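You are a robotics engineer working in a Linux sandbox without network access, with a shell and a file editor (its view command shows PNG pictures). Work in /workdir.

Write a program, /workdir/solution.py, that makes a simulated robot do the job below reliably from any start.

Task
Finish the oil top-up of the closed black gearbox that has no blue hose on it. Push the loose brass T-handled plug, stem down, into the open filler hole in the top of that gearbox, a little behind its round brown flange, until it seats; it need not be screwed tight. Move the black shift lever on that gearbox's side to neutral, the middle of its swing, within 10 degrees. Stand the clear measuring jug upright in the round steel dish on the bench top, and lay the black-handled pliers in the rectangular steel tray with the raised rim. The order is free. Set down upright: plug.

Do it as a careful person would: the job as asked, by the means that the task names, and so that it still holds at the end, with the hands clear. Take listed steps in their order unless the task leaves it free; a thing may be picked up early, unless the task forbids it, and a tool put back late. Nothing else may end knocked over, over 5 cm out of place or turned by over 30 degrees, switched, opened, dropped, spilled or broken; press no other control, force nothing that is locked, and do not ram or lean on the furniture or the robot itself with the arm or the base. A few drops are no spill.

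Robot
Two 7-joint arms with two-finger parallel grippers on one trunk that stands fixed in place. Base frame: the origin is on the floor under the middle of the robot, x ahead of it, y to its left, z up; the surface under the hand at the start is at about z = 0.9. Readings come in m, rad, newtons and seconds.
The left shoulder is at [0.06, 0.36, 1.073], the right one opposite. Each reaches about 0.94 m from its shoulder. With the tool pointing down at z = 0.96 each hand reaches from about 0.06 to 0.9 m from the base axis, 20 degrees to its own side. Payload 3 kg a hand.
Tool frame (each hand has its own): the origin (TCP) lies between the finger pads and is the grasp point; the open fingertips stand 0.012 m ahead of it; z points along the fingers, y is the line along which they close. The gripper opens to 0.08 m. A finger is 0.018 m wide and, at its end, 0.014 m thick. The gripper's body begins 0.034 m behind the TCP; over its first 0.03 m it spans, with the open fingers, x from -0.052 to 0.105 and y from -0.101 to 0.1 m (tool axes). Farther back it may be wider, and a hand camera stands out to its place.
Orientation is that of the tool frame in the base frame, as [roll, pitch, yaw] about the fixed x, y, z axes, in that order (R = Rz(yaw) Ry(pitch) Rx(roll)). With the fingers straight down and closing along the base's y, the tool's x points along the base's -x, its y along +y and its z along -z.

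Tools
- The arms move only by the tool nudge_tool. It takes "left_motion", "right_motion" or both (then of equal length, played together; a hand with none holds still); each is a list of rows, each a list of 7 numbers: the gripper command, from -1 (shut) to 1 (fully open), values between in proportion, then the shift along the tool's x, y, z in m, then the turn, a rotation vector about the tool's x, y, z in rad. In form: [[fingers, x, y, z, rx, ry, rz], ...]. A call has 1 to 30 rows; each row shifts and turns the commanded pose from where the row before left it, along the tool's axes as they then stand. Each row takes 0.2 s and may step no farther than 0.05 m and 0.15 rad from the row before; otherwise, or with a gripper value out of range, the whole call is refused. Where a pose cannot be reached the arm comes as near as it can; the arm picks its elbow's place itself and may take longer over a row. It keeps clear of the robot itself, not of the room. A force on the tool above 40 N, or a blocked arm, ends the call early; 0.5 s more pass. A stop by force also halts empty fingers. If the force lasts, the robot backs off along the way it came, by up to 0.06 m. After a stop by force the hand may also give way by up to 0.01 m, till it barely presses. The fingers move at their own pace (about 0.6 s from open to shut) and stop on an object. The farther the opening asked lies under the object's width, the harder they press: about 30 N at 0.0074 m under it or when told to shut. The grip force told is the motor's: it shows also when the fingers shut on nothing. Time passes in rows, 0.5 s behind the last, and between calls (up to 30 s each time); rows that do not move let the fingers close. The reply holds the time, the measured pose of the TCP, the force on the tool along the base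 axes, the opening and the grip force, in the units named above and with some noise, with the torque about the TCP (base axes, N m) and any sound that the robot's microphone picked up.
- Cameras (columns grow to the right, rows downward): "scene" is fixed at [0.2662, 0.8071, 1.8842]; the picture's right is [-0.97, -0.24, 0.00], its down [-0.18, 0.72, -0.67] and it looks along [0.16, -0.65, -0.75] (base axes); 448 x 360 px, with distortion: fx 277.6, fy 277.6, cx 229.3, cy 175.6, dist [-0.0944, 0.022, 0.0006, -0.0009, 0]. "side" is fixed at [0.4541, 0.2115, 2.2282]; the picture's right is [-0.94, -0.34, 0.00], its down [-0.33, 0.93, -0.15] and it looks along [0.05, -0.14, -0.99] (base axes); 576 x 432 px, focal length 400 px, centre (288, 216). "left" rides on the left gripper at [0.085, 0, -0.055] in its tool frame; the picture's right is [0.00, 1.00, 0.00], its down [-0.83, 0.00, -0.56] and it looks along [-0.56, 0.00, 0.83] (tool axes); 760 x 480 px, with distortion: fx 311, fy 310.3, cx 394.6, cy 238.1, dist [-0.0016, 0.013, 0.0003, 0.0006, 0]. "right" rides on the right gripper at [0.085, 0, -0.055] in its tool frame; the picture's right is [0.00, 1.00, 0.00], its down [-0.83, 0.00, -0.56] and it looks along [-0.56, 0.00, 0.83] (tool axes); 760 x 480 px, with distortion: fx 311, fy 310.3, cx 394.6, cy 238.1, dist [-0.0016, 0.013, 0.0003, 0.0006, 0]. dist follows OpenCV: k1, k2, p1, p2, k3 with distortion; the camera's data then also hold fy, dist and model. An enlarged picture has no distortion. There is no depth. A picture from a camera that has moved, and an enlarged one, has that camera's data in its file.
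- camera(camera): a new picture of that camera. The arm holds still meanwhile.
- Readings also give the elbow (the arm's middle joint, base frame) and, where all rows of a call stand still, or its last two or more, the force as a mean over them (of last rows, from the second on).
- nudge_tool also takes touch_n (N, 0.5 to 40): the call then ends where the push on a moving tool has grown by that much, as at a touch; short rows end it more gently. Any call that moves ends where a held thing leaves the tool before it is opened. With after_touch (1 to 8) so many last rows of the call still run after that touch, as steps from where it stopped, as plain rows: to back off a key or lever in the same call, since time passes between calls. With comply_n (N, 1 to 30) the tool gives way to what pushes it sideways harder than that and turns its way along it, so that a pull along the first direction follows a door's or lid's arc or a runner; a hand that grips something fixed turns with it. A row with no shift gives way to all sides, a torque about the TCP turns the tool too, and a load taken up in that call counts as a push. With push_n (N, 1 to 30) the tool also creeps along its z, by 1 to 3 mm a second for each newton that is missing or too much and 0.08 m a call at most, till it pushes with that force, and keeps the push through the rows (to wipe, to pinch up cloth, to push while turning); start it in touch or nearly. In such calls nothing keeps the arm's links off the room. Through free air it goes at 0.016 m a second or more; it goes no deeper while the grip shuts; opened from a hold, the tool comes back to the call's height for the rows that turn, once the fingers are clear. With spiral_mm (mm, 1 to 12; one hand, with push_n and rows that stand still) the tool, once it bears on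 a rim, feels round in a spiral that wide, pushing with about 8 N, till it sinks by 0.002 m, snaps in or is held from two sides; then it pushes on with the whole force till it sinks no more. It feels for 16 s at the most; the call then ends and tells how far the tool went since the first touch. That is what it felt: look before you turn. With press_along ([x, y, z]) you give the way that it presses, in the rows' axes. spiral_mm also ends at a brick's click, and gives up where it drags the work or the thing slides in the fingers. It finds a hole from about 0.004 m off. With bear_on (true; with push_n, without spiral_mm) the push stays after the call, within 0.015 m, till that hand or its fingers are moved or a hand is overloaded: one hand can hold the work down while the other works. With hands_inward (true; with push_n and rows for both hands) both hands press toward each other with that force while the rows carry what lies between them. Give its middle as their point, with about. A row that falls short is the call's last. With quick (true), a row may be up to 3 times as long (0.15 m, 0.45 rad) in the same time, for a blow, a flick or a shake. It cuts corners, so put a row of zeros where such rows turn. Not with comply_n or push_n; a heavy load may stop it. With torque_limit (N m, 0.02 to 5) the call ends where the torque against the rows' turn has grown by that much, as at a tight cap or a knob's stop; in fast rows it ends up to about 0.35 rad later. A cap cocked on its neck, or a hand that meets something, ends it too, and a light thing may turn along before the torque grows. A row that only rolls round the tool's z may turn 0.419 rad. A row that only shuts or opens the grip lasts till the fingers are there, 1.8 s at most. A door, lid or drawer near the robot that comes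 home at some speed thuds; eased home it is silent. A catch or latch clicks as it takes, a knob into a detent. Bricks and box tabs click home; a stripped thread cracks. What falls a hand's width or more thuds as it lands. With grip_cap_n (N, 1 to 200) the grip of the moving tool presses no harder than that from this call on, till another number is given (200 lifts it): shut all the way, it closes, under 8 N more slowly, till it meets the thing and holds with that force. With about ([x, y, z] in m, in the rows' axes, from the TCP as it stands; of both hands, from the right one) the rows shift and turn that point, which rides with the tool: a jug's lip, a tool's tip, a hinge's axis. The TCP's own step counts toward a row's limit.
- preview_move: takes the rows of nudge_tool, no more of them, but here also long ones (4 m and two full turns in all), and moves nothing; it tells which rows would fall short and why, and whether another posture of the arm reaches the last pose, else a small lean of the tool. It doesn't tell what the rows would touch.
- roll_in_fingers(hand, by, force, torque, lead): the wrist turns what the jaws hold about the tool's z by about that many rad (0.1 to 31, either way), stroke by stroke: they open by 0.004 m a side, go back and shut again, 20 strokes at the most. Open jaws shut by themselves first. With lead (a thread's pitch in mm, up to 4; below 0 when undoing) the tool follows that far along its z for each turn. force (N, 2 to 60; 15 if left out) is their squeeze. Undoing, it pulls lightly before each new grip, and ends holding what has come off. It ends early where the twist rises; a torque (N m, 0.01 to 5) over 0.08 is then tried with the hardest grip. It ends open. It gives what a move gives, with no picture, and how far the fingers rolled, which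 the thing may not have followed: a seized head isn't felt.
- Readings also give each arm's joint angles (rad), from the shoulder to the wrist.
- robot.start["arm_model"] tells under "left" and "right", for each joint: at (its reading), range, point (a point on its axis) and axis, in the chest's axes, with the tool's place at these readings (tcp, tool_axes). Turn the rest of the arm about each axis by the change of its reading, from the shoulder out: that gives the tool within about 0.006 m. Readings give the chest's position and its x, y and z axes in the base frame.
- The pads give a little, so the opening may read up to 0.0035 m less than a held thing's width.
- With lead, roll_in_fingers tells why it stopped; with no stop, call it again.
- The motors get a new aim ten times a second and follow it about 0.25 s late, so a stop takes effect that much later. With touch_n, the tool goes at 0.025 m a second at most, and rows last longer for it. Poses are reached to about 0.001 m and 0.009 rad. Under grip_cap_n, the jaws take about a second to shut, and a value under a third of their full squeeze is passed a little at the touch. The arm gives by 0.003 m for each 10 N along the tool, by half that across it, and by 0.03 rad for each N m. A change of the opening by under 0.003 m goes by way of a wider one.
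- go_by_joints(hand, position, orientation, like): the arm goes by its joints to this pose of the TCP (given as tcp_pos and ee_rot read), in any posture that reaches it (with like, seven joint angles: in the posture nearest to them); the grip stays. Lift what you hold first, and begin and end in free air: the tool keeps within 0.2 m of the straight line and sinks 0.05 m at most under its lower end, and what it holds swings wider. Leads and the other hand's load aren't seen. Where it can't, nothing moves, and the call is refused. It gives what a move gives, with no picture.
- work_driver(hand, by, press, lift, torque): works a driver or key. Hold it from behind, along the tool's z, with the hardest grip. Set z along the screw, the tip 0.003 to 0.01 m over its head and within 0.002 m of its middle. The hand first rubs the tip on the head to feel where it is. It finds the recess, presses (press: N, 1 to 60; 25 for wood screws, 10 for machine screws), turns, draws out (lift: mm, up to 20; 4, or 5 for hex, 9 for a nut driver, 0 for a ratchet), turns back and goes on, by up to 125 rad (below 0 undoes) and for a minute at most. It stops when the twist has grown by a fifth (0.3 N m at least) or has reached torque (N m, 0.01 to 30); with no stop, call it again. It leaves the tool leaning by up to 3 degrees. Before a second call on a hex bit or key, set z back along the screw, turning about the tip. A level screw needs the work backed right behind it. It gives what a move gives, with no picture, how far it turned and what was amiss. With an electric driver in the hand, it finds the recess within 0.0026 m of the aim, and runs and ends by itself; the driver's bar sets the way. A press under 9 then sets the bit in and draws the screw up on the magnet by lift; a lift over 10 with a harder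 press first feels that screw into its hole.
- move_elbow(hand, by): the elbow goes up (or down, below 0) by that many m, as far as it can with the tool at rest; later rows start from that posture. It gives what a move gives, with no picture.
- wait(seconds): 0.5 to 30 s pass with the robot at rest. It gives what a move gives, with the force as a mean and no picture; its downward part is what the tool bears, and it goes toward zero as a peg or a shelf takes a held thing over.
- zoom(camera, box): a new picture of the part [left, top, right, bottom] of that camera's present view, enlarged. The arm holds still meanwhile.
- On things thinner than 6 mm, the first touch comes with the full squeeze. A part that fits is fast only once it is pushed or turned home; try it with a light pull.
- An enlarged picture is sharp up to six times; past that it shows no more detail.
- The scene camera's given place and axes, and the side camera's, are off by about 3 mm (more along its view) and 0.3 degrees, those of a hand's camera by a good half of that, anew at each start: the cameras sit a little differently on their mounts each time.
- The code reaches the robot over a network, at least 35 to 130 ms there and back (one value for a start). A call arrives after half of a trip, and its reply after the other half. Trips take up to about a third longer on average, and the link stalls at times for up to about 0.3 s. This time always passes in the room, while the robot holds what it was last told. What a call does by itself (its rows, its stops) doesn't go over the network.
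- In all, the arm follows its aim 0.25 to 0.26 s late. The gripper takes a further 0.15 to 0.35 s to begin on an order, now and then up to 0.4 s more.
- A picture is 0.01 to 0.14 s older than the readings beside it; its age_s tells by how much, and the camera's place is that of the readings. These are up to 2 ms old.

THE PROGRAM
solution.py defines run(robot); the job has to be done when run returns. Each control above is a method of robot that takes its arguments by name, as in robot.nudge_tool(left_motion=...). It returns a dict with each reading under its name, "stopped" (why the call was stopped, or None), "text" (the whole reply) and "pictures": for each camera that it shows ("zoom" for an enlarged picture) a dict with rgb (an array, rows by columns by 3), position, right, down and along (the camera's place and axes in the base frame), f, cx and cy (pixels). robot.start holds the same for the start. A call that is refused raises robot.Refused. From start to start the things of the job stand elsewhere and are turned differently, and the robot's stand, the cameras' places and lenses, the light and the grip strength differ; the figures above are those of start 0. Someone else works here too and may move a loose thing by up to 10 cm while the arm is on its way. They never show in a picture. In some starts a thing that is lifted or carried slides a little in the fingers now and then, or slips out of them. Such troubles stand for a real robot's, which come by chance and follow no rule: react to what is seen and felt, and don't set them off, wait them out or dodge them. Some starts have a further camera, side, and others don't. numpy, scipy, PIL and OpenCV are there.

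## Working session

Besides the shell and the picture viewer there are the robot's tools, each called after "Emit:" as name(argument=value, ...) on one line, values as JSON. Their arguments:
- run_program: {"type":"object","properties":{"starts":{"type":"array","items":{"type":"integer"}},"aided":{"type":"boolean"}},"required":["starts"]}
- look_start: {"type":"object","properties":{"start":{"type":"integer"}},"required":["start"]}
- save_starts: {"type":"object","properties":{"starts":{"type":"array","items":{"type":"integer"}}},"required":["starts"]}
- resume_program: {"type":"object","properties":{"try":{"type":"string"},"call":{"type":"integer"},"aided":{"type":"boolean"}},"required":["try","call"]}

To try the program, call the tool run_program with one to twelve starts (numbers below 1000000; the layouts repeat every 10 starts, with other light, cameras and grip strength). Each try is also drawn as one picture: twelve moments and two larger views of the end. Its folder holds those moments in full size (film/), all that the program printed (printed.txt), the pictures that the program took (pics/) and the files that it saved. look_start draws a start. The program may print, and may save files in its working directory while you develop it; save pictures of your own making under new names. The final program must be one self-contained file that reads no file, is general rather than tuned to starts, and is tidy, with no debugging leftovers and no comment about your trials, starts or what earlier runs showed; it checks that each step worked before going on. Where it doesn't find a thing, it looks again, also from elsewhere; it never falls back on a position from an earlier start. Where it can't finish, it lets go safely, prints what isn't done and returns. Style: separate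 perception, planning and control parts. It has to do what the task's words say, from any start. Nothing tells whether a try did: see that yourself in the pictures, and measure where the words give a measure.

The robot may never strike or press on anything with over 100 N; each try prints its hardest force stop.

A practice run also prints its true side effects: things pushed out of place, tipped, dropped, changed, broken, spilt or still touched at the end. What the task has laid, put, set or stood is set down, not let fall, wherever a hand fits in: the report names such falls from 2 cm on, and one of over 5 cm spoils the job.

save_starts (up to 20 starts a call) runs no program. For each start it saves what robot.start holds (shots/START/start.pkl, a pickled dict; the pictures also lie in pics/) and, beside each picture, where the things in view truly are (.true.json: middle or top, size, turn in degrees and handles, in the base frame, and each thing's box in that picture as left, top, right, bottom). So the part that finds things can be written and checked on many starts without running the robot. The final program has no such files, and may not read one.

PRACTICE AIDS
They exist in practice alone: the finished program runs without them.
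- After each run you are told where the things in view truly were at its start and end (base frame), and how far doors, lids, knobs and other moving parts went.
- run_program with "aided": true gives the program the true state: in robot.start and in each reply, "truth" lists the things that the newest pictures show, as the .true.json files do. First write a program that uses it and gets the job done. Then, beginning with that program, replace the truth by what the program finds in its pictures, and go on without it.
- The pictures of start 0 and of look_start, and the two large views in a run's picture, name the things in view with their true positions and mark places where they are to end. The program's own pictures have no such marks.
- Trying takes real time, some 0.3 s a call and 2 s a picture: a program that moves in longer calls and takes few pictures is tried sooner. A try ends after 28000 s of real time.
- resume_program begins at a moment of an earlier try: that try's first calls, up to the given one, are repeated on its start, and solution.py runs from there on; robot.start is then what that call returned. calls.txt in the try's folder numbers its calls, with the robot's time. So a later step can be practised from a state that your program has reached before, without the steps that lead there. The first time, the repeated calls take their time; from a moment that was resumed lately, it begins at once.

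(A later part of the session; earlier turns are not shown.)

```bash
cd /workdir && cat src/p2.py
```

```text
# ---------------------------------------------------------------- perception

Fit = namedtuple("Fit", "pose score")
# How far off a hand camera's given place may be.
CAMERA_ERROR = 0.002


class View:
    """A hand camera's picture without distortion, and the part of it that the fingers leave free."""

    def __init__(self, picture, tool, opening):
        self.f, self.middle = float(picture["f"]), np.array([picture["cx"], picture["cy"]], float)
        self.eye = np.asarray(picture["position"], float)
        self.axes = np.array([picture["right"], picture["down"], picture["along"]], float)
        self.rgb = np.ascontiguousarray(picture["rgb"])
        self.free = np.ones(self.rgb.shape[:2], np.float32)
        if picture.get("dist") is not None:
            given, square = (np.array([[self.f, 0, self.middle[0]], [0, fy, self.middle[1]], [0, 0, 1]])
                             for fy in (picture.get("fy", self.f), self.f))
            table = cv2.initUndistortRectifyMap(given, np.asarray(picture["dist"], float), None, square,
                                                self.rgb.shape[1::-1], cv2.CV_32FC1)
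            self.rgb = cv2.remap(self.rgb, *table, cv2.INTER_LINEAR, borderMode=cv2.BORDER_REPLICATE)
            self.free = cv2.remap(self.free, *table, cv2.INTER_NEAREST)
        self.free = cv2.erode(self.free, np.ones((9, 9)), borderValue=0)
        for side in (-1, 1):
            finger = [(x, side * (opening / 2 + y), z) for x in (-0.009, 0.009)
                      for y, z in ((0, 0.01), (0.015, 0.01), (0.03, -0.035), (0, -0.035))]
            paint_hull(self.free, self.project(carry(tool, finger)), 0)
        self.fields = {}

    def depth(self, points):
        return (points - self.eye) @ self.axes[2]

    def project(self, points):
        local = (points - self.eye) @ self.axes.T
        return self.middle + self.f * local[..., :2] / np.maximum(local[..., 2:], 1e-3)

    def on_level(self, pixel, height):
        """Where a pixel's ray meets a level plane, or None."""
        ray = np.append((pixel - self.middle) / self.f, 1) @ self.axes
        if ray[2] < -0.1 and height < self.eye[2]:
            return self.eye + ray * (height - self.eye[2]) / ray[2]
        return None

    def edge_field(self, blur):
        level = int(np.clip(round(2 * math.log2(blur)), 0, 8))
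        if level not in self.fields:
            self.fields[level] = edge_directions(self.rgb, 2 ** (level / 2), self.free)
        return self.fields[level]

    def from_above(self, grid, height):
        """The edge field of a level plane as if seen from straight above, and its free part."""
        pixels = self.project(np.dstack([grid, np.full(grid.shape[:2], height)]))
        free = sample(self.free, pixels)
        field = edge_directions(sample(self.rgb, pixels, cv2.BORDER_REPLICATE), 1.2, free)
        return field[..., 0] + 1j * field[..., 1], free

    @cached_property
    def brass(self):
        """Per pixel, from 0 to 1, how much its colour is that of brass."""
        red, green, blue = np.moveaxis(cv2.GaussianBlur(self.rgb.astype(np.float32), (0, 0), 0.7), 2, 0)
        yellow = (green - blue) / (green + blue + 20)
        reddish = (red - green) / (red + green + 20)
        return np.clip((yellow - 0.35 * np.maximum(reddish, 0.05) - 0.075) / 0.09, 0, 1)


def sample(image, pixels, border=cv2.BORDER_CONSTANT):
    return cv2.remap(image, np.ascontiguousarray(pixels, np.float32), None, cv2.INTER_LINEAR, borderMode=border)


def paint_hull(image, pixels, value):
    cv2.fillConvexPoly(image, cv2.convexHull(np.clip(pixels * 16, -1e6, 1e6).astype(np.int32)), value, shift=4)


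def edge_directions(rgb, blur, free):
    """Per pixel, the doubled direction across the edge there; its length says how clear the edge is."""
    smooth = cv2.GaussianBlur(np.log(rgb.astype(np.float32) + 10), (0, 0), blur)
    gx, gy = (cv2.Sobel(smooth, cv2.CV_32F, *order) * (blur / 8) for order in ((1, 0), (0, 1)))
    field = np.dstack([(gx * gx - gy * gy).mean(axis=2), (2 * gx * gy).mean(axis=2)])
    strength = np.hypot(field[..., 0], field[..., 1])
    around = cv2.GaussianBlur(strength, (0, 0), 2 * blur) + 0.012 ** 2
    return field * (free / (around + strength / 3))[..., None]


def carry_all(poses, points):
    return points @ poses[:, :3, :3].transpose(0, 2, 1) + poses[:, None, :3, 3]


def edge_score(views, edges, poses, grain):
    """How well the edges lie on those in the views, for each of many poses."""
    points = carry_all(poses, edges[:, :3])
    onward = carry_all(poses, edges[:, :3] + 1e-4 * edges[:, 3:])
    total, seen = np.zeros(len(poses)), np.zeros(len(poses))
    for view in views:
        pixels = view.project(points)
        dx, dy = np.moveaxis(view.project(onward) - pixels, -1, 0)
        field = sample(view.edge_field(grain * view.f / max(view.depth(points[0]).mean(), 0.05)), pixels)
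        match = field[..., 0] * (dy * dy - dx * dx) - field[..., 1] * 2 * dx * dy
        total += (match / (dx * dx + dy * dy + 1e-12)).mean(axis=1)
        seen += sample(view.free, pixels).mean(axis=1)
    return total / np.maximum(seen, 0.35 + 0.25 * len(views))


class BrassPatch:
    """The brass patches of a view that come near one place, to compare with the plug's silhouette."""

    def __init__(self, view, place, radius=0.042, side=160):
        self.view = view
        self.scale = side * max(view.depth(place), 0.05) / (2 * radius * view.f)
        self.corner = view.project(place) - side / 2 / self.scale
        pixels = np.dstack(np.meshgrid(np.arange(side), np.arange(side))) / self.scale + self.corner
        brass = cv2.morphologyEx(sample(view.brass, pixels), cv2.MORPH_CLOSE, np.ones((3, 3)))
        _, labels = cv2.connectedComponents((brass > 0.1).astype(np.uint8))
        central = slice(side * 3 // 10, side * 7 // 10)
        self.brass = brass * np.isin(labels, labels[central, central])
        self.free = np.maximum(sample(view.free, pixels), self.brass)
        self.amount = float(self.brass.sum())

    def overlap(self, poses):
        """Shared area over joint area, for each of many poses of the plug."""
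        scores = []
        for parts in zip(*((self.view.project(carry_all(poses, part)) - self.corner) * self.scale
                           for part in PLUG_PARTS)):
            drawn = np.zeros(self.brass.shape, np.uint8)
            for part in parts:
                paint_hull(drawn, part, 1)
            inside = drawn.view(bool)
            shared = self.brass[inside].sum()
            scores.append(shared / (self.free[inside].sum() + self.amount - shared + 1))
        return np.array(scores)


def middle_of(name, pose):
    return carry(pose, SHAPES[name].middle)


def matcher(name, views, near):
    """A function that scores many poses of a thing near the given one, at a coarser or finer grain."""
    if name != "plug":
        return lambda poses, grain=0.001: edge_score(views, SHAPES[name].edges, poses, grain)
    patches = [BrassPatch(view, middle_of(name, near)) for view in views]
    return lambda poses, grain=None: sum(patch.overlap(poses) for patch in patches) / len(patches)


def varied(pose, frame, steps):
    """The pose after each of the steps: three shifts and three turns, in the given frame."""
    steps = np.asarray(steps, float)
    moves = np.tile(np.eye(4), (len(steps), 1, 1))
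    moves[:, :3, 3], moves[:, :3, :3] = steps[:, :3], turn(steps[:, 3:])
    return frame @ moves @ inverse(frame) @ pose


def fit(name, views, pose, spread, frame=None, grains=(0.002, 0.001)):
    """The best pose near the given one, by sampling ever more narrowly round the best samples."""
    score = matcher(name, views, pose)
    frame = make_pose(middle_of(name, pose)) if frame is None else frame
    chance = np.random.default_rng(0)
    for stage, grain in enumerate(grains):
        mean, cover = np.zeros(6), np.diag(np.square(np.multiply(spread, 0.4 ** stage)))
        for _ in range(5):
            steps = chance.multivariate_normal(mean, cover, 80, method="eigh")
            steps[0] = mean
            best = steps[np.argsort(-score(varied(pose, frame, steps), grain))[:10]]
            cover = 0.25 * cover + 0.75 * (best - mean).T @ (best - mean) / len(best)
            mean = best.mean(axis=0)
        pose = varied(pose, frame, [mean])[0]
    return Fit(pose, float(score(pose[None], grains[-1])[0]))


def best_of(fits):
    return max(fits, key=lambda found: found.score)


def along_sight(name, view, pose, height):
    """The pose moved along the view's line of sight, so far that it is higher by that much."""
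    sight = view.eye - middle_of(name, pose)
    return shifted(pose, sight * height / sight[2])


def fit_level(name, views, pose, known_height=True):
    """Fit a thing that keeps its tilt. By the camera's error it may look a little nearer or farther than it is."""
    swing = 0.06 if SHAPES[name].yaw_range else 0
    fits = [fit(name, views, pose, [0.002, 0.002, rise, 0, 0, swing]) for rise in (0, CAMERA_ERROR)]
    if not known_height:
        return fits[1]
    found = best_of(found for found in fits if abs(found.pose[2, 3] - pose[2, 3]) < 3 * CAMERA_ERROR)
    return Fit(along_sight(name, views[-1], found.pose, pose[2, 3] - found.pose[2, 3]), found.score)


def fit_resting(name, views, pose, known_height=True):
    """Fit a thing that rests as the pose has it, unless it clearly lies or leans on something else."""
    fits = [fit_level(name, views, pose, known_height)]
    level = fits[0].pose
    for height in (0, 0.01, 0.02) if name in DESTINATIONS else ():
        free = fit(name, views, along_sight(name, views[-1], level, height), [0.004] * 3 + [0.1] * 3,
                   grains=(0.004, 0.002, 0.001))
        distance, angle = gap(free.pose, level)
        sunk = middle_of(name, level)[2] - middle_of(name, free.pose)[2] > 2 * CAMERA_ERROR
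        too_steep = name != "plug" and tilt_of(free.pose) > 0.45
        if (distance > 0.008 or angle > 0.06) and not sunk and not too_steep:
            fits.append(Fit(free.pose, free.score - 0.1))
    return best_of(fits)


def pliers_rest(pose, tray, balance):
    """How the pliers come to rest at this place, in the tray, on its rim or beside it, with their weight at balance."""
    level = standing(*pose[:2, 3], yaw_of(pose))
    points = carry(inverse(tray) @ level, PLIERS_OUTLINE[:, :3])[:, :2]
    inward = (np.divide(TRAY_OUTSIDE, 2) - np.abs(points)).min(axis=1)
    ground = np.interp(inward, (0, 0.001, 0.005, 0.01), (0, TRAY_RIM, TRAY_RIM, 0.003))
    plane = np.insert(PLIERS_OUTLINE[:, :2], 2, 1, axis=1)
    along, across, height = linprog([balance, 0, 1], -plane, -ground, bounds=[(-0.3, 0.3), (-0.5, 0.5), (0, 1)]).x
    return level @ make_pose(UP * height, turn([across, -along, 0]))


def fit_by_tray(views, pose, tray, balance):
    """Fit the pliers, giving them the height and tilt that the tray gives them where they are."""
    for _ in range(2):
        rest = pliers_rest(pose, tray, balance)
        place = along_sight("pliers", views[-1], pose, rest[2, 3] - pose[2, 3])[:3, 3]
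        pose, score = fit_level("pliers", views, make_pose(place, rest[:3, :3]))
    return Fit(pose, score)


def edge_places(name, views, middle, reach, floor, count=5, cell=0.002):
    """Likely standing poses of a thing within an area, by correlation of its level edges."""
    shape = SHAPES[name]
    level = shape.edges[np.abs(shape.edges[:, 5]) < 1e-6]
    radius = np.linalg.norm(level[:, :2], axis=1).max()
    sizes = [fft.next_fast_len(int(2 * (r + radius) / cell) + 8) for r in reach]
    grid = np.dstack(np.meshgrid(*(m + (np.arange(n) - n // 2) * cell for m, n in zip(middle, sizes))))
    layers = []
    for z in np.unique(level[:, 2].round(4)):
        fields, free = zip(*(view.from_above(grid, floor + z) for view in views))
        spectrum = fft.fft2((sum(fields) / np.maximum(sum(free), 1)).astype(np.complex64))
        layers.append((level[np.abs(level[:, 2] - z) < 1e-4], spectrum))
    best, best_yaw = np.full(grid.shape[:2], -np.inf), np.zeros(grid.shape[:2])
    for yaw in np.arange(-shape.yaw_range, shape.yaw_range + 1e-6, 2.5 * cell / radius):
        total = 0
        for edges, spectrum in layers:
            points, along = ((edges[:, k] + 1j * edges[:, k + 1]) * np.exp(1j * yaw) for k in (0, 3))
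            stencil = np.zeros(spectrum.shape, np.complex64)
            np.add.at(stencil, tuple(np.rint(part / cell).astype(int) for part in (points.imag, points.real)),
                      -along ** 2)
            total = total + spectrum * fft.fft2(stencil).conj()
        scores = fft.ifft2(total).real
        best_yaw[scores > best] = yaw
        best = np.maximum(best, scores)
    best[(np.abs(grid - middle) > reach).any(axis=2)] = -np.inf
    places = []
    for _ in range(count):
        index = np.unravel_index(np.argmax(best), best.shape)
        places.append(standing(*grid[index], best_yaw[index], floor))
        best[np.linalg.norm(grid - grid[index], axis=2) < radius / 4] = -np.inf
    return places


def brass_places(views, middle, reach, floor):
    """Likely resting poses of the plug within an area, at brass patches of its size."""
    places, spots = [], []
    for view in views:
        _, _, stats, centres = cv2.connectedComponentsWithStats((view.brass > 0.6).astype(np.uint8))
        for area, centre in zip(stats[1:, cv2.CC_STAT_AREA], centres[1:]):
            spot = view.on_level(centre, floor + 0.014)
            if spot is None or (np.abs(spot[:2] - middle) > reach).any():
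                continue
            if not 2.5e-4 < area * (view.depth(spot) / view.f) ** 2 < 1.8e-3:
                continue
            if any(np.linalg.norm(spot - other) < 0.02 for other in spots):
                continue
            spots.append(spot)
            for rest in PLUG_RESTS:
                poses = np.array([standing(0, 0, yaw, floor) @ rest for yaw in np.arange(24) * math.pi / 12])
                for pose in poses:
                    height = middle_of("plug", pose)[2]
                    pose[:3, 3] += view.on_level(centre, height) - middle_of("plug", pose)
                places.append(poses[np.argmax(matcher("plug", [view], poses[0])(poses))])
    return places


def floor_under(world, place):
    """The height of the surface on which a thing at this place would rest."""
    if "gearbox" in world:
        x, y, _ = carry(inverse(world["gearbox"]), place)
        if -0.05 < x < 0.22 and -0.11 < y < 0.05:
            return BENCH + HOLE_FLOOR
    if "dish" in world and np.linalg.norm(place[:2] - world["dish"][:2, 3]) < 0.045:
        return BENCH + DISH_FLOOR
    return BENCH


def resting_fits(name, views, world, pose, floor):
    """The fits near a pose that was found on the level of this floor, as far as the thing can rest there."""
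    if name == "pliers" and "tray" in world and way_gone(name, pose, world["tray"]) < 0.25:
        return [best_of(fit_by_tray(views, pose, world["tray"], balance) for balance in (-0.04, 0.0))]
    below = floor_under(world, middle_of(name, pose)) if name in ("plug", "jug") else BENCH
    return [fit_level(name, views, pose)] if abs(below - floor) < 1e-6 else []


def is_like(pose, other):
    distance, angle = gap(pose, other)
    return distance < 0.005 and angle < 0.1


def sightings(name, views, world, middle, reach):
    """Different fits of a thing within an area, on each surface that it may rest on, the best first."""
    floors = {"plug": (0, DISH_FLOOR, HOLE_FLOOR), "jug": (0, DISH_FLOOR), "pliers": (0, TRAY_RIM)}.get(name, (0,))
    fits = []
    for floor in np.add(BENCH, floors):
        places = (brass_places(views, middle, reach, floor) if name == "plug"
                  else edge_places(name, views, middle, reach, floor))
        fits += [found for pose in places for found in resting_fits(name, views, world, pose, floor)]
    fits.sort(key=lambda found: -found.score)
    return [found for rank, found in enumerate(fits) if not any(is_like(found.pose, best.pose) for best in fits[:rank])]


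def likely_places(name, views, world, last_seen):
    """The poses worth a closer look: the best on the whole bench, and the best near the last known place."""
    fits = sightings(name, views, world, BENCH_MIDDLE, BENCH_REACH)[:4]
    fits = [found for found in fits if found.score > max(0.5 * SHAPES[name].least_score, 0.7 * fits[0].score)]
    if last_seen is not None:
        fits += sightings(name, views, world, last_seen[:2, 3], (0.12, 0.12))[:2]
    return [found.pose for found in fits]


def find_near(name, view, world, guess, reach, trust=1.0):
    """The best fit of a thing within reach of the guess. The score of a fit at the guess is multiplied by trust."""
    def weighed(found):
        return Fit(found.pose, found.score * (trust if way_gone(name, guess, found.pose) < 0.012 else 1))

    fits = sightings(name, [view], world, guess[:2, 3], (reach + 0.02 * (name == "plug"),) * 2)
    pose = best_of(map(weighed, fits + [fit_level(name, [view], guess)])).pose
    if name in ("plug", "tray"):
        pose = min(pose, pose @ standing(0, 0, math.pi, 0), key=lambda twin: gap(twin, guess)[1])
    return weighed(fit_resting(name, [view], pose))


def plug_in_hand(view, tool, held):
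    """The held plug's pose in the tool's frame. It may have slid down; a swing must fit clearly better than none."""
    slid = fit("plug", [view], tool @ held, [0, 0.0015, 0.003, 0, 0, 0], tool)
    poses = varied(slid.pose, tool, [(x, 0, z, 0, swing, 0) for x in np.arange(-0.008, 0.009, 0.002)
                                     for z in np.arange(-0.008, 0.009, 0.002) for swing in np.arange(-0.7, 0.71, 0.1)])
    guess = poses[np.argmax(matcher("plug", [view], slid.pose)(poses))]
    swung = fit("plug", [view], guess, [0.002, 0.0003, 0.002, 0, 0.04, 0], tool)
    best = swung if swung.score > slid.score + 0.07 else slid
    return inverse(tool) @ best.pose if best.score >= SHAPES["plug"].least_score else held


def lever_pose(view, gearbox):
    """The fit of the shift lever, and its angle from neutral."""
    shaft = gearbox @ make_pose(LEVER_SHAFT)
    shifts = np.arange(-0.015, 0.0151, 0.0015)
    poses = varied(shaft, shaft, [(x, y, 0, 0, angle, 0) for x in shifts for y in shifts
                                  for angle in np.arange(-0.65, 0.66, 0.05)])
    guesses = poses[np.argsort(-matcher("lever", [view], shaft)(poses, 0.001))[:4]]
    found = best_of(fit("lever", [view], guess, [0.001, 0.001, 0, 0, 0.04, 0], shaft, (0.001, 0.0005))
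                    for guess in guesses)
    along = gearbox[:3, :3].T @ found.pose[:3, 2]
    return found, math.atan2(along[0], along[2])


def hanging_pose(view, lying):
    """The pose of the plug once it has swung down about its bar."""
    bar = lying @ make_pose([0, 0, BAR_HEIGHT])
    poses = varied(lying, bar, [(0, 0, 0, angle, 0, 0) for angle in np.arange(-2.6, 2.6, 0.05)])
    return poses[np.argmax(matcher("plug", [view], bar @ make_pose(-PLUG_MIDDLE))(poses))]


def filler_pose(views, gearbox):
    """The gearbox's pose as set by its filler ring."""
    shifts = np.arange(-0.012, 0.0121, 0.001)
    poses = varied(gearbox, np.eye(4), [(x, y, 0, 0, 0, 0) for x in shifts for y in shifts])
    guess = poses[np.argmax(matcher("filler", views, gearbox)(poses, 0.0007))]
    return fit("filler", views, guess, [0.001, 0.001, 0, 0, 0, 0], grains=(0.0008, 0.0005, 0.0004))


def is_at(name, view, pose):
    """Whether a view shows the thing at this pose."""
    shape, found = SHAPES[name], fit_level(name, [view], pose)
    return found.score > 0.75 * shape.least_score and way_gone(name, pose, found.pose) < 0.005 + shape.radius / 10


def is_sure(name, found):
    return found.score > SHAPES[name].least_score + 0.1


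def way_gone(name, before, after):
    return np.linalg.norm(middle_of(name, after) - middle_of(name, before))
```

```bash
cd /workdir && cat src/p3.py
```

```text
# ---------------------------------------------------------------- planning

SIDES = {"left": 1, "right": -1}
SHOULDER = np.array([0.06, 0.36, 1.073])
SHORTEST_REACH, LONGEST_REACH = 0.18, 0.705
WRIST_RANGE = (-3.25, 1.7)
TRAVEL_HEIGHT = BENCH + 0.22
MARGIN = 0.025
# Nothing is put down nearer to the robot than this, to keep it off the bench's edge.
NEAREST = 0.28
HOVER = {"plug": 0.06, "jug": 0.055, "pliers": 0.05}

# Balls (middle and radius, in the tool frame) that hold the hand, its camera and the wrist.
HAND_BALLS = np.array([*((0, y, z, 0.033) for y in (-0.07, -0.025, 0.025, 0.07) for z in (-0.066, -0.09)),
                       (-0.03, 0, -0.058, 0.024), (0.055, 0, -0.075, 0.015), (0.085, 0, -0.055, 0.026),
                       *((0, 0, z, 0.06) for z in (-0.15, -0.2, -0.25, -0.3))])
# Balls that hold a carried thing, in its own frame.
LOAD_BALLS = {
    "plug": np.array([(0, 0, 0.02, 0.024)]),
    "jug": np.array([(0, 0, 0.05, 0.055), (0, 0, 0.1, 0.065), (0.09, 0, 0.045, 0.02), (0.09, 0, 0.115, 0.025)]),
    "pliers": np.array([(x, y, 0.007, 0.01) for x, y in ((-0.09, 0), (-0.04, 0), (0.02, -0.025), (0.02, 0.025),
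                                                         (0.07, -0.025), (0.07, 0.025))]),
}

# The tool's pose in the thing's frame, the opening to come with, the least and greatest width that
# the fingers may meet, how much less good this grip is than the best one, and the cap on its force.
Grip = namedtuple("Grip", "tool opening narrowest widest cost squeeze", defaults=[200])
Plan = namedtuple("Plan", "cost hand grip goal")


def shoulder_of(hand):
    return SHOULDER * [1, SIDES[hand], 1]


def wrist_of(hand, tool):
    """The middle of the wrist, and the direction from the tool's axis to it."""
    flange = carry(tool, [0, 0, -0.207])
    inward = shoulder_of(hand) - flange
    inward -= tool[:3, 2] * (inward @ tool[:3, 2])
    inward /= np.linalg.norm(inward) + 1e-9
    return flange + 0.088 * inward, inward


def heading(hand, tool):
    """The tool's yaw, counted the way round that the last joint can turn, and about that joint's angle."""
    outward = tool[:3, 3] - shoulder_of(hand)
    bearing = math.atan2(outward[1], outward[0])
    yaw = math.atan2(-tool[0, 1], tool[1, 1])
    joint = wrap(SIDES[hand] * (yaw - bearing) - np.mean(WRIST_RANGE)) + np.mean(WRIST_RANGE)
    return bearing + SIDES[hand] * joint, joint


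def stretch(hand, tool):
    return np.linalg.norm(wrist_of(hand, tool)[0] - shoulder_of(hand))


def in_reach(hand, tool):
    return (SHORTEST_REACH < stretch(hand, tool) < LONGEST_REACH
            and WRIST_RANGE[0] < heading(hand, tool)[1] < WRIST_RANGE[1])


def between(hand, start, goal, step, swing):
    """Evenly spaced poses from start (left out) to goal, turning the way that the wrist can."""
    yaws = [heading(hand, pose)[0] for pose in (start, goal)]
    if gap(start, goal)[1] < 0.5:
        yaws[1] = yaws[0] + wrap(yaws[1] - yaws[0])
    first, last = (turn(-UP * yaw) @ pose[:3, :3] for yaw, pose in zip(yaws, (start, goal)))
    lean = Rotation.from_matrix(first.T @ last).as_rotvec()
    shift = goal[:3, 3] - start[:3, 3]
    count = max(1, math.ceil(np.linalg.norm(shift) / step),
                math.ceil((abs(yaws[1] - yaws[0]) + np.linalg.norm(lean)) / swing))
    return [make_pose(start[:3, 3] + part * shift,
                      turn(UP * np.interp(part, (0, 1), yaws)) @ first @ turn(part * lean))
            for part in np.arange(1, count + 1) / count]


def carry_balls(pose, balls):
    return np.column_stack([carry(pose, balls[:, :3]), balls[:, 3]])


def finger_balls(opening):
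    return np.array([(0, side * (opening / 2 + y), z, radius) for side in (-1, 1)
                     for y, z, radius in ((0.008, 0.002, 0.01), (0.014, -0.022, 0.014))])


def distance_to(world, names, balls):
    """The least distance from the balls to the named things."""
    least = 1.0
    for name in set(names) & set(world):
        local = carry(inverse(world[name]), balls[:, :3])
        for low, high in BOXES[name]:
            outside = np.maximum(np.subtract(low, local), np.subtract(local, high))
            depth = np.linalg.norm(np.maximum(outside, 0), axis=1) + np.minimum(outside.max(axis=1), 0)
            least = min(least, (depth - balls[:, 3]).min())
    return least


def clearance(world, hand, tool, opening, touching=(), load=None):
    """The room round the arm and its load. The fingers and the load may come to the things in touching."""
    wrist, inward = wrist_of(hand, tool)
    body = np.vstack([carry_balls(tool, HAND_BALLS), [*wrist, 0.075], [*(wrist + 0.1 * inward + 0.05 * UP), 0.07]])
    tips = finger_balls(opening) if load is None else np.vstack([finger_balls(opening), load])
    others = set(world) - set(touching)
    return min(distance_to(world, others | set(touching) & {"gearbox"}, body), (body[:, 2] - body[:, 3]).min() - BENCH,
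               distance_to(world, others, carry_balls(tool, tips)))


def route(world, hand, start, goal, opening, touching=(), load=None):
    """The shortest way up, across and down that keeps clear and in reach, or None."""
    def room(tool):
        return clearance(world, hand, tool, opening, touching, load)

    def lifted(pose, height, pull):
        return shifted(pose, [-pull, 0, max(height - pose[2, 3], 0)])

    def ends(pose):
        return pose, backed(pose, 0.09), shifted(pose, [-0.1, 0, 0.02])

    def length(way):
        legs = np.linalg.norm(np.diff([pose[:3, 3] for pose in way], axis=0), axis=1)
        return legs.sum() + 0.01 * np.count_nonzero(legs)

    needed = min(MARGIN, room(start) - 0.004, room(goal) - 0.004)
    lowest = max(start[2, 3], goal[2, 3])
    if load is None and np.linalg.norm(start[:2, 3] - goal[:2, 3]) > 0.13:
        lowest = max(lowest, TRAVEL_HEIGHT)
    heights = [lowest] + [height for height in BENCH + np.array([0.15, 0.22, 0.3, 0.38]) if height > lowest]
    ways = [[start, leave, lifted(leave, height, first), lifted(enter, height, second), enter, goal]
            for leave in ends(start) for enter in ends(goal)
            for height in heights for first in (0, 0.05, 0.12) for second in (0, 0.05, 0.12)]
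    if min(start[2, 3], goal[2, 3]) > TRAVEL_HEIGHT:
        ways.append([start, goal])
    for way in sorted(ways, key=length):
        tools = (tool for a, b in zip(way, way[1:]) for tool in between(hand, a, b, 0.02, 0.15))
        if all(SHORTEST_REACH - 0.01 < stretch(hand, tool) < LONGEST_REACH + 0.01 and room(tool) >= needed
               for tool in tools):
            return [pose for before, pose in zip(way, way[1:]) if max(gap(before, pose)) > 1e-4]
    return None


def pose_cost(world, hand, tool, hover, opening, touching):
    """How awkward it is to come to this pose from the one that hovers over it: infinite where it cannot be done."""
    if not (in_reach(hand, tool) and in_reach(hand, hover)):
        return math.inf
    room = min(clearance(world, hand, pose, opening, touching) for pose in (tool, hover))
    if room < 0:
        return math.inf
    farthest = carry(tool, HAND_BALLS[:, :3])[:, 0].max()
    return (3 * max(0.0, 1 - room / MARGIN) ** 2 + 0.1 * (heading(hand, tool)[1] - np.mean(WRIST_RANGE)) ** 2
            + 10 * max(0.0, stretch(hand, hover) - 0.62) + 30 * max(0.0, 0.23 - stretch(hand, tool))
            + 3 * farthest - 2 * SIDES[hand] * tool[1, 3])


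def high_stop(world, hand, tool, opening, touching):
    """The farthest pose straight behind the tool's from which to look, as far as reach and room allow."""
    for distance in (0.11, 0.09, 0.07):
        stop = backed(tool, distance)
        if in_reach(hand, stop) and clearance(world, hand, stop, opening, touching) > 0.005:
            return stop
    return backed(tool, 0.055)


def without(world, name):
    return {other: pose for other, pose in world.items() if other != name}


def touchable(world, name):
    """A thing and what it may rest on."""
    if name == "pliers":
        return [name, "tray"]
    place = middle_of(name, world[name])
    return [name] + {0: [], DISH_FLOOR: ["dish"], HOLE_FLOOR: ["gearbox"]}[round(floor_under(world, place) - BENCH, 4)]


def is_upright(pose):
    return tilt_of(pose) < 0.4


def is_propped(name, pose):
    """Whether these are the pliers, lying on something raised."""
    return name == "pliers" and middle_of(name, pose)[2] > BENCH + 0.013


def is_covered(world, name):
    """Whether this is the jug, with a part of it under the gearbox's flange or casing."""
    if name != "jug" or "gearbox" not in world:
        return False
    x, y, _ = (carry(inverse(world["gearbox"]) @ world[name], JUG_EDGES[:, :3]) - FLANGE_MIDDLE).T
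    return bool(((x > -0.008) & (np.abs(y) < FLANGE_RADIUS + 0.03)).any())


def rim_room(world, tool, opening):
    """How far the closing fingertips stay from the tray's rim."""
    swept = np.array([(x, y, 0.008, 0.004) for x in (-0.005, 0.005)
                      for y in np.linspace(-1, 1, 9) * (opening / 2 + 0.01)])
    return distance_to(world, ["tray"], carry_balls(tool, swept))


def grip_pose(world, name, grip):
    """The tool's pose for a grip. Pliers are taken from straight above, propped ones deeper if no rim is near."""
    tool = world[name] @ grip.tool
    if name != "pliers":
        return tool
    tool = tool_down(carry(tool, [0, 0, 0.008]) + UP * 0.008, math.atan2(-tool[1, 0], -tool[0, 0]))
    deeper = backed(tool, -np.clip(tool[2, 3] - BENCH - 0.016, 0, 0.004))
    return deeper if rim_room(world, deeper, grip.opening) > 0.005 else tool


def rests_squarely(world, name):
    """Whether a thing rests on a flat floor without leaning on anything, so that its height is known."""
    tilts = [tilt_of(rest) for rest in PLUG_RESTS] if name == "plug" else [0.0]
    return "gearbox" not in touchable(world, name) and any(abs(tilt_of(world[name]) - tilt) < 0.04 for tilt in tilts)


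def firm_grips(name):
    """The ways to take an upright thing: the jug by its wall, the pliers by a handle, the plug by its bar."""
    flips = (0, math.pi)
    if name == "jug":
        wall = make_pose([JUG_RIM - 0.002, 0, JUG_HEIGHT - 0.023], turn([0, 0.08, 0]))
        return [Grip(standing(0, 0, side * angle, 0) @ wall @ tool_down([0, 0, 0], math.pi / 2 + flip),
                     0.05, 0.0015, 0.009, abs(angle - 1.5))
                for side in (-1, 1) for angle in (1.0, 1.25, 1.5, 1.75, 2.0) for flip in flips]
    if name == "pliers":
        return [Grip(tool_down([*handle[1:3].mean(axis=0), 0.014], math.atan2(*(handle[2] - handle[1])[::-1]) + flip),
                     0.024, 0.004, 0.015, 0) for handle in PLIERS_HANDLES for flip in flips]
    return [Grip(tool_down([0, 0, BAR_HEIGHT - 0.0015], flip, lean), 0.036, 0.003, 0.012, 4 * abs(lean))
            for flip in flips for lean in (-0.2, 0, 0.2)]


def handle_grips():
    """The ways to take the jug by the bend of its handle, from above or from outside, with the camera above it."""
    return [Grip(tool_down(JUG_BEND, flip, lean), 0.04, 0.012, 0.028, 1 + abs(lean))
            for flip, leans in ((0, (0, 0.3, 0.6, 0.9, 1.2)), (math.pi, (0, -0.3))) for lean in leans]


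def bar_end_grips(pose):
    """The ways to take a lying plug lightly by the two ends of its bar, if that is level."""
    if abs(pose[2, 0]) > 0.3:
        return []
    place = carry(pose, [0, 0, BAR_HEIGHT]) + UP * 0.008
    return [Grip(inverse(pose) @ tool_down(place, yaw_of(pose) + side * math.pi / 2, lean), 0.06, 0.036, 0.048,
                 4 * abs(lean), squeeze=4) for side in (-1, 1) for lean in (-0.45, -0.25, 0, 0.25)]


def loose_grips(pose):
    """The ways to take the plug anyhow, best square to its bar."""
    place = middle_of("plug", pose) + UP * 0.006
    tools = [(tool_down(place, yaw_of(pose) + yaw, lean), 2 * abs(lean) + 1.5 * abs(math.sin(2 * yaw)))
             for yaw in np.arange(16) * math.pi / 8 for lean in (-0.35, 0, 0.35, 0.7, 1.0)]
    return [Grip(inverse(pose) @ tool, 0.06, 0.003, 0.05, cost) for tool, cost in tools]


def goals_for(name, world):
    """The poses in which a thing may end, each with how much less good it is than the best."""
    if name == "plug":
        return [(world["gearbox"] @ standing(0, 0, yaw, HOLE_FLOOR), 0) for yaw in np.arange(12) * math.pi / 6]
    if name == "pliers":
        return [(world["tray"] @ standing(0, aside, flip + yaw, 0.002) @ standing(0.01, 0, 0, 0),
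                 2 * abs(yaw) + 12 * abs(aside))
                for flip in (0, math.pi) for yaw, aside in ((0, 0), (-0.25, 0), (0.25, 0), (0, -0.03), (0, 0.03))]
    x, y = world["dish"][:2, 3]
    return [(standing(x, y, math.pi + yaw, BENCH + DISH_FLOOR), max(0.0, abs(yaw) - 0.6) ** 2)
            for yaw in np.arange(-12, 12) * math.pi / 12]


def goal_plans(world, name, hand, grip, start, goals):
    """The ways to put down a thing that this hand holds by this grip, coming from start; the best first."""
    plans = []
    others = without(world, name)
    for goal, cost in goals:
        tool = goal @ grip.tool
        touching = touchable({**others, name: goal}, name) if name == "plug" else []
        cost += pose_cost(others, hand, tool, raised(tool, HOVER[name]), grip.opening, touching)
        cost += 0.3 * abs(heading(hand, tool)[0] - heading(hand, start)[0])
        if name == "jug":
            cost += 4 * max(0.0, 1 - distance_to(world, ["gearbox"], carry_balls(goal, LOAD_BALLS[name])) / MARGIN)
        plans.append(Plan(cost, hand, grip, goal))
    return sorted((plan for plan in plans if plan.cost < math.inf), key=lambda plan: plan.cost)


def grip_options(world, name, grips, failed):
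    """Cost, hand and grip of each way to get at a thing. Those near a failed one, or the tray's rim, cost more."""
    options = []
    for hand in SIDES:
        for grip in grips:
            tool = grip_pose(world, name, grip)
            cost = grip.cost + pose_cost(world, hand, tool, backed(tool, HOVER[name]), grip.opening,
                                         touchable(world, name))
            cost += 10 * max(0.0, 1 - rim_room(world, tool, grip.opening) / MARGIN) ** 2 if name == "pliers" else 0
            cost += sum(6 if angle < 0.15 else 3 for distance, angle in map(partial(gap, tool), failed)
                        if distance < 0.012)
            if cost < math.inf:
                options.append((cost, hand, grip))
    return options


def whole_plans(world, name, options, goals):
    """The ways to take a thing and bring it to one of the goals, the best first."""
    plans = [end._replace(cost=cost + end.cost) for cost, hand, grip in options
             for end in goal_plans(world, name, hand, grip, world[name] @ grip.tool, goals)[:1]]
    return sorted(plans, key=lambda plan: plan.cost)


def plans_to_goal(world, name, failed):
    if is_covered(world, name) or not (name == "pliers" or is_upright(world[name])):
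        return []
    return whole_plans(world, name, grip_options(world, name, firm_grips(name), failed), goals_for(name, world))


def plans_to_stand(world, name, failed):
    """The ways to stand the plug up where it lies on the bench."""
    pose = world[name]
    grips = bar_end_grips(pose) if not is_upright(pose) and touchable(world, name) == [name] else []
    return whole_plans(world, name, grip_options(world, name, grips, failed), [(pose, 0)])


def plans_to_put_aside(world, name, failed, home):
    """The ways to bring the plug to a free place near its home, from where it can be taken on to its goal."""
    pose, others = world[name], without(world, name)
    middle = middle_of(name, pose)
    options = grip_options(world, name, loose_grips(pose), failed)
    places = [home[:2, 3] + (x, y) for x in np.arange(-3, 2) * 0.04 for y in np.arange(-10, 11) * 0.04]
    for place in sorted(places, key=lambda place: np.linalg.norm(place - home[:2, 3])):
        upright = standing(*place, yaw_of(pose))
        if place[0] < NEAREST or distance_to(others, others, carry_balls(upright, LOAD_BALLS[name])) < 0.04:
            continue
        goal = shifted(pose, [*(place - middle[:2]), BENCH - floor_under(world, middle)])
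        plans = whole_plans(world, name, options, [(goal, 0)])
        if plans and plans_to_goal({**others, name: upright}, name, []):
            return plans
    return []


def plans_to_draw_out(world, name, failed):
    """The ways to slide the jug straight to a near, free place, from where it can be taken on to its goal."""
    pose, others = world[name], without(world, name)
    if not is_upright(pose) or touchable(world, name) != [name]:
        return []
    options = grip_options(world, name, firm_grips(name) + handle_grips(), failed)
    for way, angle in product((0.04, 0.07, 0.1, 0.13), (0, -0.5, 0.5, -1.0, 1.0)):
        steps = [shifted(pose, turn(UP * angle) @ [-part, 0, 0]) for part in np.linspace(0, way, 8)]
        rooms = np.array([[distance_to(others, [other], carry_balls(step, LOAD_BALLS[name])) for other in others]
                          for step in steps])
        if steps[-1][0, 3] < NEAREST or rooms[-1].min() < MARGIN or (rooms < np.minimum(rooms[0], 0.01)).any():
            continue
        free = [(cost, hand, grip) for cost, hand, grip in options
                if all(clearance(others, hand, step @ grip.tool, grip.opening) >= 0 for step in steps)]
        if free and plans_to_goal({**others, name: steps[-1]}, name, []):
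            return whole_plans(world, name, free, [(steps[-1], 0)])
    return []


def is_done(name, world):
    """Whether a thing is seen where the job wants it."""
    pose = inverse(world[DESTINATIONS[name]]) @ world[name]
    if name == "pliers":
        corners = carry(pose, [(-0.1, -0.005, 0), (0.08, -0.03, 0), (0.08, 0.03, 0)])
        return bool((np.abs(corners[:, :2]) < np.divide(TRAY_FLOOR, 2) + 0.003).all()) and tilt_of(pose) < 0.25
    if name == "jug":
        return np.linalg.norm(pose[:2, 3]) < 0.018 and tilt_of(pose) < 0.1
    return np.linalg.norm(pose[:3, 3] - UP * HOLE_FLOOR) < 0.009 and tilt_of(pose) < 0.25
```

```bash
cd /workdir && sed -n 1,300p src/p4.py
```

```text
# ---------------------------------------------------------------- control

# Places of the left hand (mirrored for the right) and its lean, from which the bench is searched.
# An idle hand waits at the last.
LOOKOUTS = [((0.31, 0.27, 1.37), 0.1), ((0.47, 0.2, 1.37), 0.0), ((0.25, 0.14, 1.3), 0.15), ((0.42, 0.46, 1.33), 0.1)]
LOW_STOP = {"plug": 0.035, "jug": 0.045, "pliers": 0.035}
# How far above its planned place a thing may touch down and still be inside its vessel.
REST_SLACK = {"jug": 0.021, "pliers": 0.06}
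ATTEMPTS = 8


class Setback(Exception):
    """Something did not go as planned; the step has to begin again."""


class Arm:
    """One arm with its gripper and camera."""

    def __init__(self, robot, hand):
        self.robot, self.hand = robot, hand
        self.read(robot.start)
        self.aim, self.asked_opening = self.pose, 0.08
        self.lens = robot.start["pictures"][hand]
        axes = np.column_stack([self.lens[axis] for axis in ("right", "down", "along")])
        self.mount = inverse(self.pose) @ make_pose(self.lens["position"], axes)

    def call(self, control, **arguments):
        try:
            return getattr(self.robot, control)(**arguments)
        except self.robot.Refused as refusal:
            raise Setback(f"refused: {refusal}") from refusal

    def read(self, reply):
        axes = Rotation.from_euler("xyz", reply[self.hand + "_ee_rot"]).as_matrix()
        self.pose = make_pose(reply[self.hand + "_tcp_pos"], axes)
        self.opening = float(reply[self.hand + "_gripper_width"])

    def rows(self, poses):
        fingers = float(np.clip(self.asked_opening / 0.04 - 1, -1, 1))
        steps = (inverse(a) @ b for a, b in zip(poses, poses[1:]))
        return [[fingers, *step[:3, 3].tolist(), *Rotation.from_matrix(step[:3, :3]).as_rotvec().tolist()]
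                for step in steps]

    def send(self, rows, **options):
        reply = self.call("nudge_tool", **{self.hand + "_motion": rows}, **options)
        self.read(reply)
        if reply["stopped"]:
            self.aim = self.pose
        return reply["stopped"]

    def move(self, goal, step=0.04, swing=0.12, **options):
        """Go straight to a pose. With touch_n, tell whether the hand touched something on the way."""
        rows = self.rows([self.aim] + between(self.hand, self.aim, goal, step, swing))
        for first in range(0, len(rows), 30):
            stopped = self.send(rows[first:first + 30], **options)
            if stopped and "touch_n" in options:
                return True
            if stopped:
                raise Setback(stopped)
        distance, angle = gap(self.pose, goal)
        self.aim = goal if distance < 0.006 and angle < 0.04 else self.pose
        if distance > 0.03 or angle > 0.2:
            raise Setback(f"the {self.hand} arm fell short")
        return False

    def trim(self, goal, within=0.001):
        """Take out what is left between the measured pose and the goal."""
        for _ in range(4):
            distance, angle = gap(self.pose, goal)
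            if distance < within and angle < 0.01:
                break
            self.aim = self.pose
            self.move(goal, 0.01)
        if gap(self.pose, goal)[0] > 0.004:
            raise Setback(f"the {self.hand} arm fell short")
        self.aim = goal

    def feel_down(self, goal):
        """Go down to a pose and a little beyond, gently at the end. Tell whether the hand touched something."""
        return self.move(raised(goal, 0.012), 0.005, touch_n=3) or self.move(raised(goal, -0.012), 0.002, touch_n=3)

    def stay(self, rows=1, **options):
        return self.send(self.rows([self.aim] * (rows + 1)), **options)

    def press(self, **options):
        stopped = self.stay(5, **options)
        self.aim = self.pose
        return stopped

    def set_fingers(self, opening, squeeze=200):
        self.asked_opening = opening
        self.stay(grip_cap_n=squeeze)

    def can_follow(self, goals):
        """Whether the arm can go through these poses, by the robot's own preview."""
        poses = [self.aim]
        for goal in goals:
            poses += between(self.hand, poses[-1], goal, 0.5, 1.0)
        reply = self.call("preview_move", **{self.hand + "_motion": self.rows(poses)})
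        return "every row is in reach" in reply["text"]

    def pixel_of(self, place):
        """Where the camera has a place in its picture, and how far ahead of it that is."""
        x, y, depth = carry(inverse(self.pose @ self.mount), place)
        depth = max(depth, 0.03)
        return np.array([self.lens["cx"], self.lens["cy"]]) + self.lens["f"] * np.array([x, y]) / depth, depth

    def look(self, place=None, radius=None):
        """A new view: the whole picture, or enlarged to that radius round a place."""
        if place is not None:
            pixel, depth = self.pixel_of(place)
            size = np.array(self.lens["rgb"].shape[1::-1])
            half = size / size[1] * max(radius * self.lens["f"] / depth, size[1] / 12)
            if half[1] < 0.45 * size[1]:
                pixel = np.clip(pixel, half, size - half)
                box = [int(side) for side in (*(pixel - half), *(pixel + half))]
                return View(self.call("zoom", camera=self.hand, box=box)["pictures"]["zoom"], self.pose, self.opening)
        return View(self.call("camera", camera=self.hand)["pictures"][self.hand], self.pose, self.opening)

    def look_at(self, name, pose, extra=0.015):
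        return self.look(middle_of(name, pose), SHAPES[name].radius + extra)


# A thing in a hand: the arm, the thing's name, the plan, the tool's pose when it closed, and how high to carry it.
Load = namedtuple("Load", "arm name plan origin hover")


class Job:
    """The steps of the job, and what is known of the things on the bench."""

    def __init__(self, robot):
        self.arms = {hand: Arm(robot, hand) for hand in SIDES}
        self.world = {}
        self.homes = {}
        self.last_seen = {}
        self.misses = {name: [] for name in SHAPES}
        self.failed_grips = []
        self.load = None
        self.held = None

    # ---- moving about

    def travel(self, arm, goal, touching=()):
        """Go round what is in the way, slowly when carrying something."""
        carrying = self.load is not None and self.load.arm is arm
        world, balls = self.world, None
        if carrying:
            world, balls = without(world, self.load.name), carry_balls(self.held, LOAD_BALLS[self.load.name])
        way = route(world, arm.hand, arm.aim, goal, max(arm.opening, arm.asked_opening), touching, balls)
        if way is None:
            raise Setback(f"no free way for the {arm.hand} hand")
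        for pose in way:
            if carrying:
                arm.move(pose, 0.022, 0.1)
                self.check_hold()
            else:
                arm.move(pose, 0.04, 0.13)

    def go_to_lookout(self, arm, number=-1):
        place, lean = LOOKOUTS[number]
        goal = tool_down(np.multiply(place, [1, SIDES[arm.hand], 1]), 0, lean)
        if max(gap(arm.aim, goal)) > 0.02:
            self.travel(arm, goal)

    def work_with(self, hand):
        """The arm of this hand, once the other is out of its way."""
        for arm in self.arms.values():
            if arm.hand != hand:
                self.go_to_lookout(arm)
        return self.arms[hand]

    # ---- looking

    def look_out(self, number):
        """Both hands' views from one of the lookouts."""
        for arm in sorted(self.arms.values(), key=lambda arm: SIDES[arm.hand] * arm.pose[1, 3]):
            self.go_to_lookout(arm, number)
            if arm.opening < 0.07:
                arm.set_fingers(0.08)
        return [arm.look() for arm in self.arms.values()]

    def search(self, names):
        """Look over the bench, from one lookout after another, till the named things are clearly seen."""
        views, fits = [], {name: [] for name in names if name not in self.world}
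        for number in range(len(LOOKOUTS)):
            unsure = [name for name in fits if not any(is_sure(name, found) for found in fits[name])]
            if not unsure:
                return
            views = self.look_out(number) + views[:2]
            for name in unsure:
                fits[name] += [self.look_closer(name, guess, views[:2])
                               for guess in likely_places(name, views, self.world, self.last_seen.get(name))]
                self.note(name, fits[name])

    def look_closer(self, name, guess, views, reach=0.015):
        """The fit near a likely place, enlarged by the camera that has it best in view.

        It counts for less far from the last known place. Each miss at its place halves its lead over the least score.
        """
        def in_view(view):
            spots = middle_of(name, guess) + np.insert(arc(SHAPES[name].radius)[::6], 2, 0, axis=1)
            return sample(view.free, view.project(spots)[None]).mean() - 0.3 * np.linalg.norm(spots[0] - view.eye)

        arm, _ = max(zip(self.arms.values(), views), key=lambda pair: in_view(pair[1]))
        pose, score = find_near(name, arm.look_at(name, guess, reach + 0.005), self.world, guess, reach)
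        if way_gone(name, pose, self.last_seen.get(name, pose)) > 0.2 and name != "plug":
            score *= 0.87
        misses = sum(way_gone(name, pose, missed) < 0.03 for missed in self.misses[name])
        return Fit(pose, score - max(0.0, score - SHAPES[name].least_score) * (1 - 0.5 ** misses))

    def note(self, name, fits):
        """Note a thing's pose by the best of the fits. False if none is good enough."""
        good = [found for found in fits if found.score >= SHAPES[name].least_score]
        if good:
            self.world[name] = best_of(good).pose
        return bool(good)

    def miss(self, name, complaint="no {} where expected"):
        """Forget a thing's place, and trust that place less from now on."""
        self.misses[name].append(self.world.pop(name))
        raise Setback(complaint.format(name))

    def follow(self, name, view, reach=0.12):
        """Note a thing's pose anew from one view. Where the thing is expected, a poorer fit will do."""
        if not self.note(name, [find_near(name, view, self.world, self.world[name], reach, trust=1.4)]):
            self.miss(name)

    def need(self, *names):
        """Look for whatever is not known, and make sure that the named things are."""
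        self.search(THINGS)
        for name in names:
            if name not in self.world:
                raise Setback(f"no {name} found")

    def has_stayed(self, name):
        """False if a thing that was put in its vessel, or the vessel, is now clearly seen elsewhere."""
        views = self.look_out(0)
        for thing in (DESTINATIONS[name], name):
            found = self.look_closer(thing, self.world[thing], views, 0.11)
            if is_sure(thing, found) and way_gone(thing, self.world[thing], found.pose) > 0.02:
                self.world[thing] = found.pose
        return is_done(name, self.world)

    # ---- taking

    def choose(self, name, planner):
        """The planner's best plan for a thing that the arm's joints allow, or None. The other arm has made way."""
        for plan in planner(self.world, name, self.failed_grips)[:8]:
            take, put = grip_pose(self.world, name, plan.grip), plan.goal @ plan.grip.tool
            stops = [backed(take, HOVER[name]), take, backed(take, HOVER[name]), raised(put, HOVER[name]), put]
            arm = self.work_with(plan.hand)
            first = high_stop(self.world, plan.hand, take, plan.grip.opening, touchable(self.world, name))
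            way = route(self.world, plan.hand, arm.aim, first, max(arm.opening, plan.grip.opening))
            if way is not None and arm.can_follow(stops):
                return plan
        return None

    def come_down(self, arm, name, grip):
        """Lower the open fingers round a thing, looking at each stop. False if it has moved or the way is blocked."""
        planned = self.world[name]
        arm.asked_opening = grip.opening
        tool = grip_pose(self.world, name, grip)
        self.travel(arm, high_stop(self.world, arm.hand, tool, grip.opening, touchable(self.world, name)))
        views = [arm.look_at(name, planned, 0.1)]
        self.follow(name, views[0])
        if way_gone(name, planned, self.world[name]) > 0.02 or gap(planned, self.world[name])[1] > 0.3:
            return False
        arm.move(backed(grip_pose(self.world, name, grip), LOW_STOP[name]), 0.02)
        views.append(arm.look_at(name, self.world[name]))
        pose = fit_resting(name, views, self.world[name], rests_squarely(self.world, name)).pose
        tool = grip_pose({**self.world, name: pose}, name, grip)
        if is_at(name, views[-1], pose):
            self.world[name] = pose
            arm.trim(backed(tool, LOW_STOP[name]), 0.0015)
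            arm.move(tool, 0.003, touch_n=3)
            if gap(arm.pose, tool)[0] < 0.006 and is_at(name, arm.look_at(name, pose), pose):
                return True
        self.failed_grips.append(tool)
        arm.move(backed(arm.aim, HOVER[name] - gap(arm.aim, tool)[0]), 0.012)
        return False

    def close_on(self, arm, name, plan):
        """Shut the fingers on a thing. They level the pliers, but propped ones may hang low and are carried higher."""
        arm.set_fingers(0, plan.grip.squeeze)
        if arm.opening > plan.grip.widest - 0.002:
            arm.stay(5)
        if not plan.grip.narrowest < arm.opening < plan.grip.widest:
            self.failed_grips.append(arm.aim)
            raise Setback(f"the fingers did not close on the {name}")
        self.load = Load(arm, name, plan, arm.pose, HOVER[name] + 0.035 * is_propped(name, self.world[name]))
        self.held = inverse(plan.grip.tool) if name == "pliers" else inverse(arm.pose) @ self.world[name]
        self.homes.setdefault(name, self.world[name])

    def take(self, name, *planners):
        """Close a hand on a thing by the first planner that finds a way, anew whenever the approach fails.

        Give that planner.
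        """
        for _ in range(ATTEMPTS):
```

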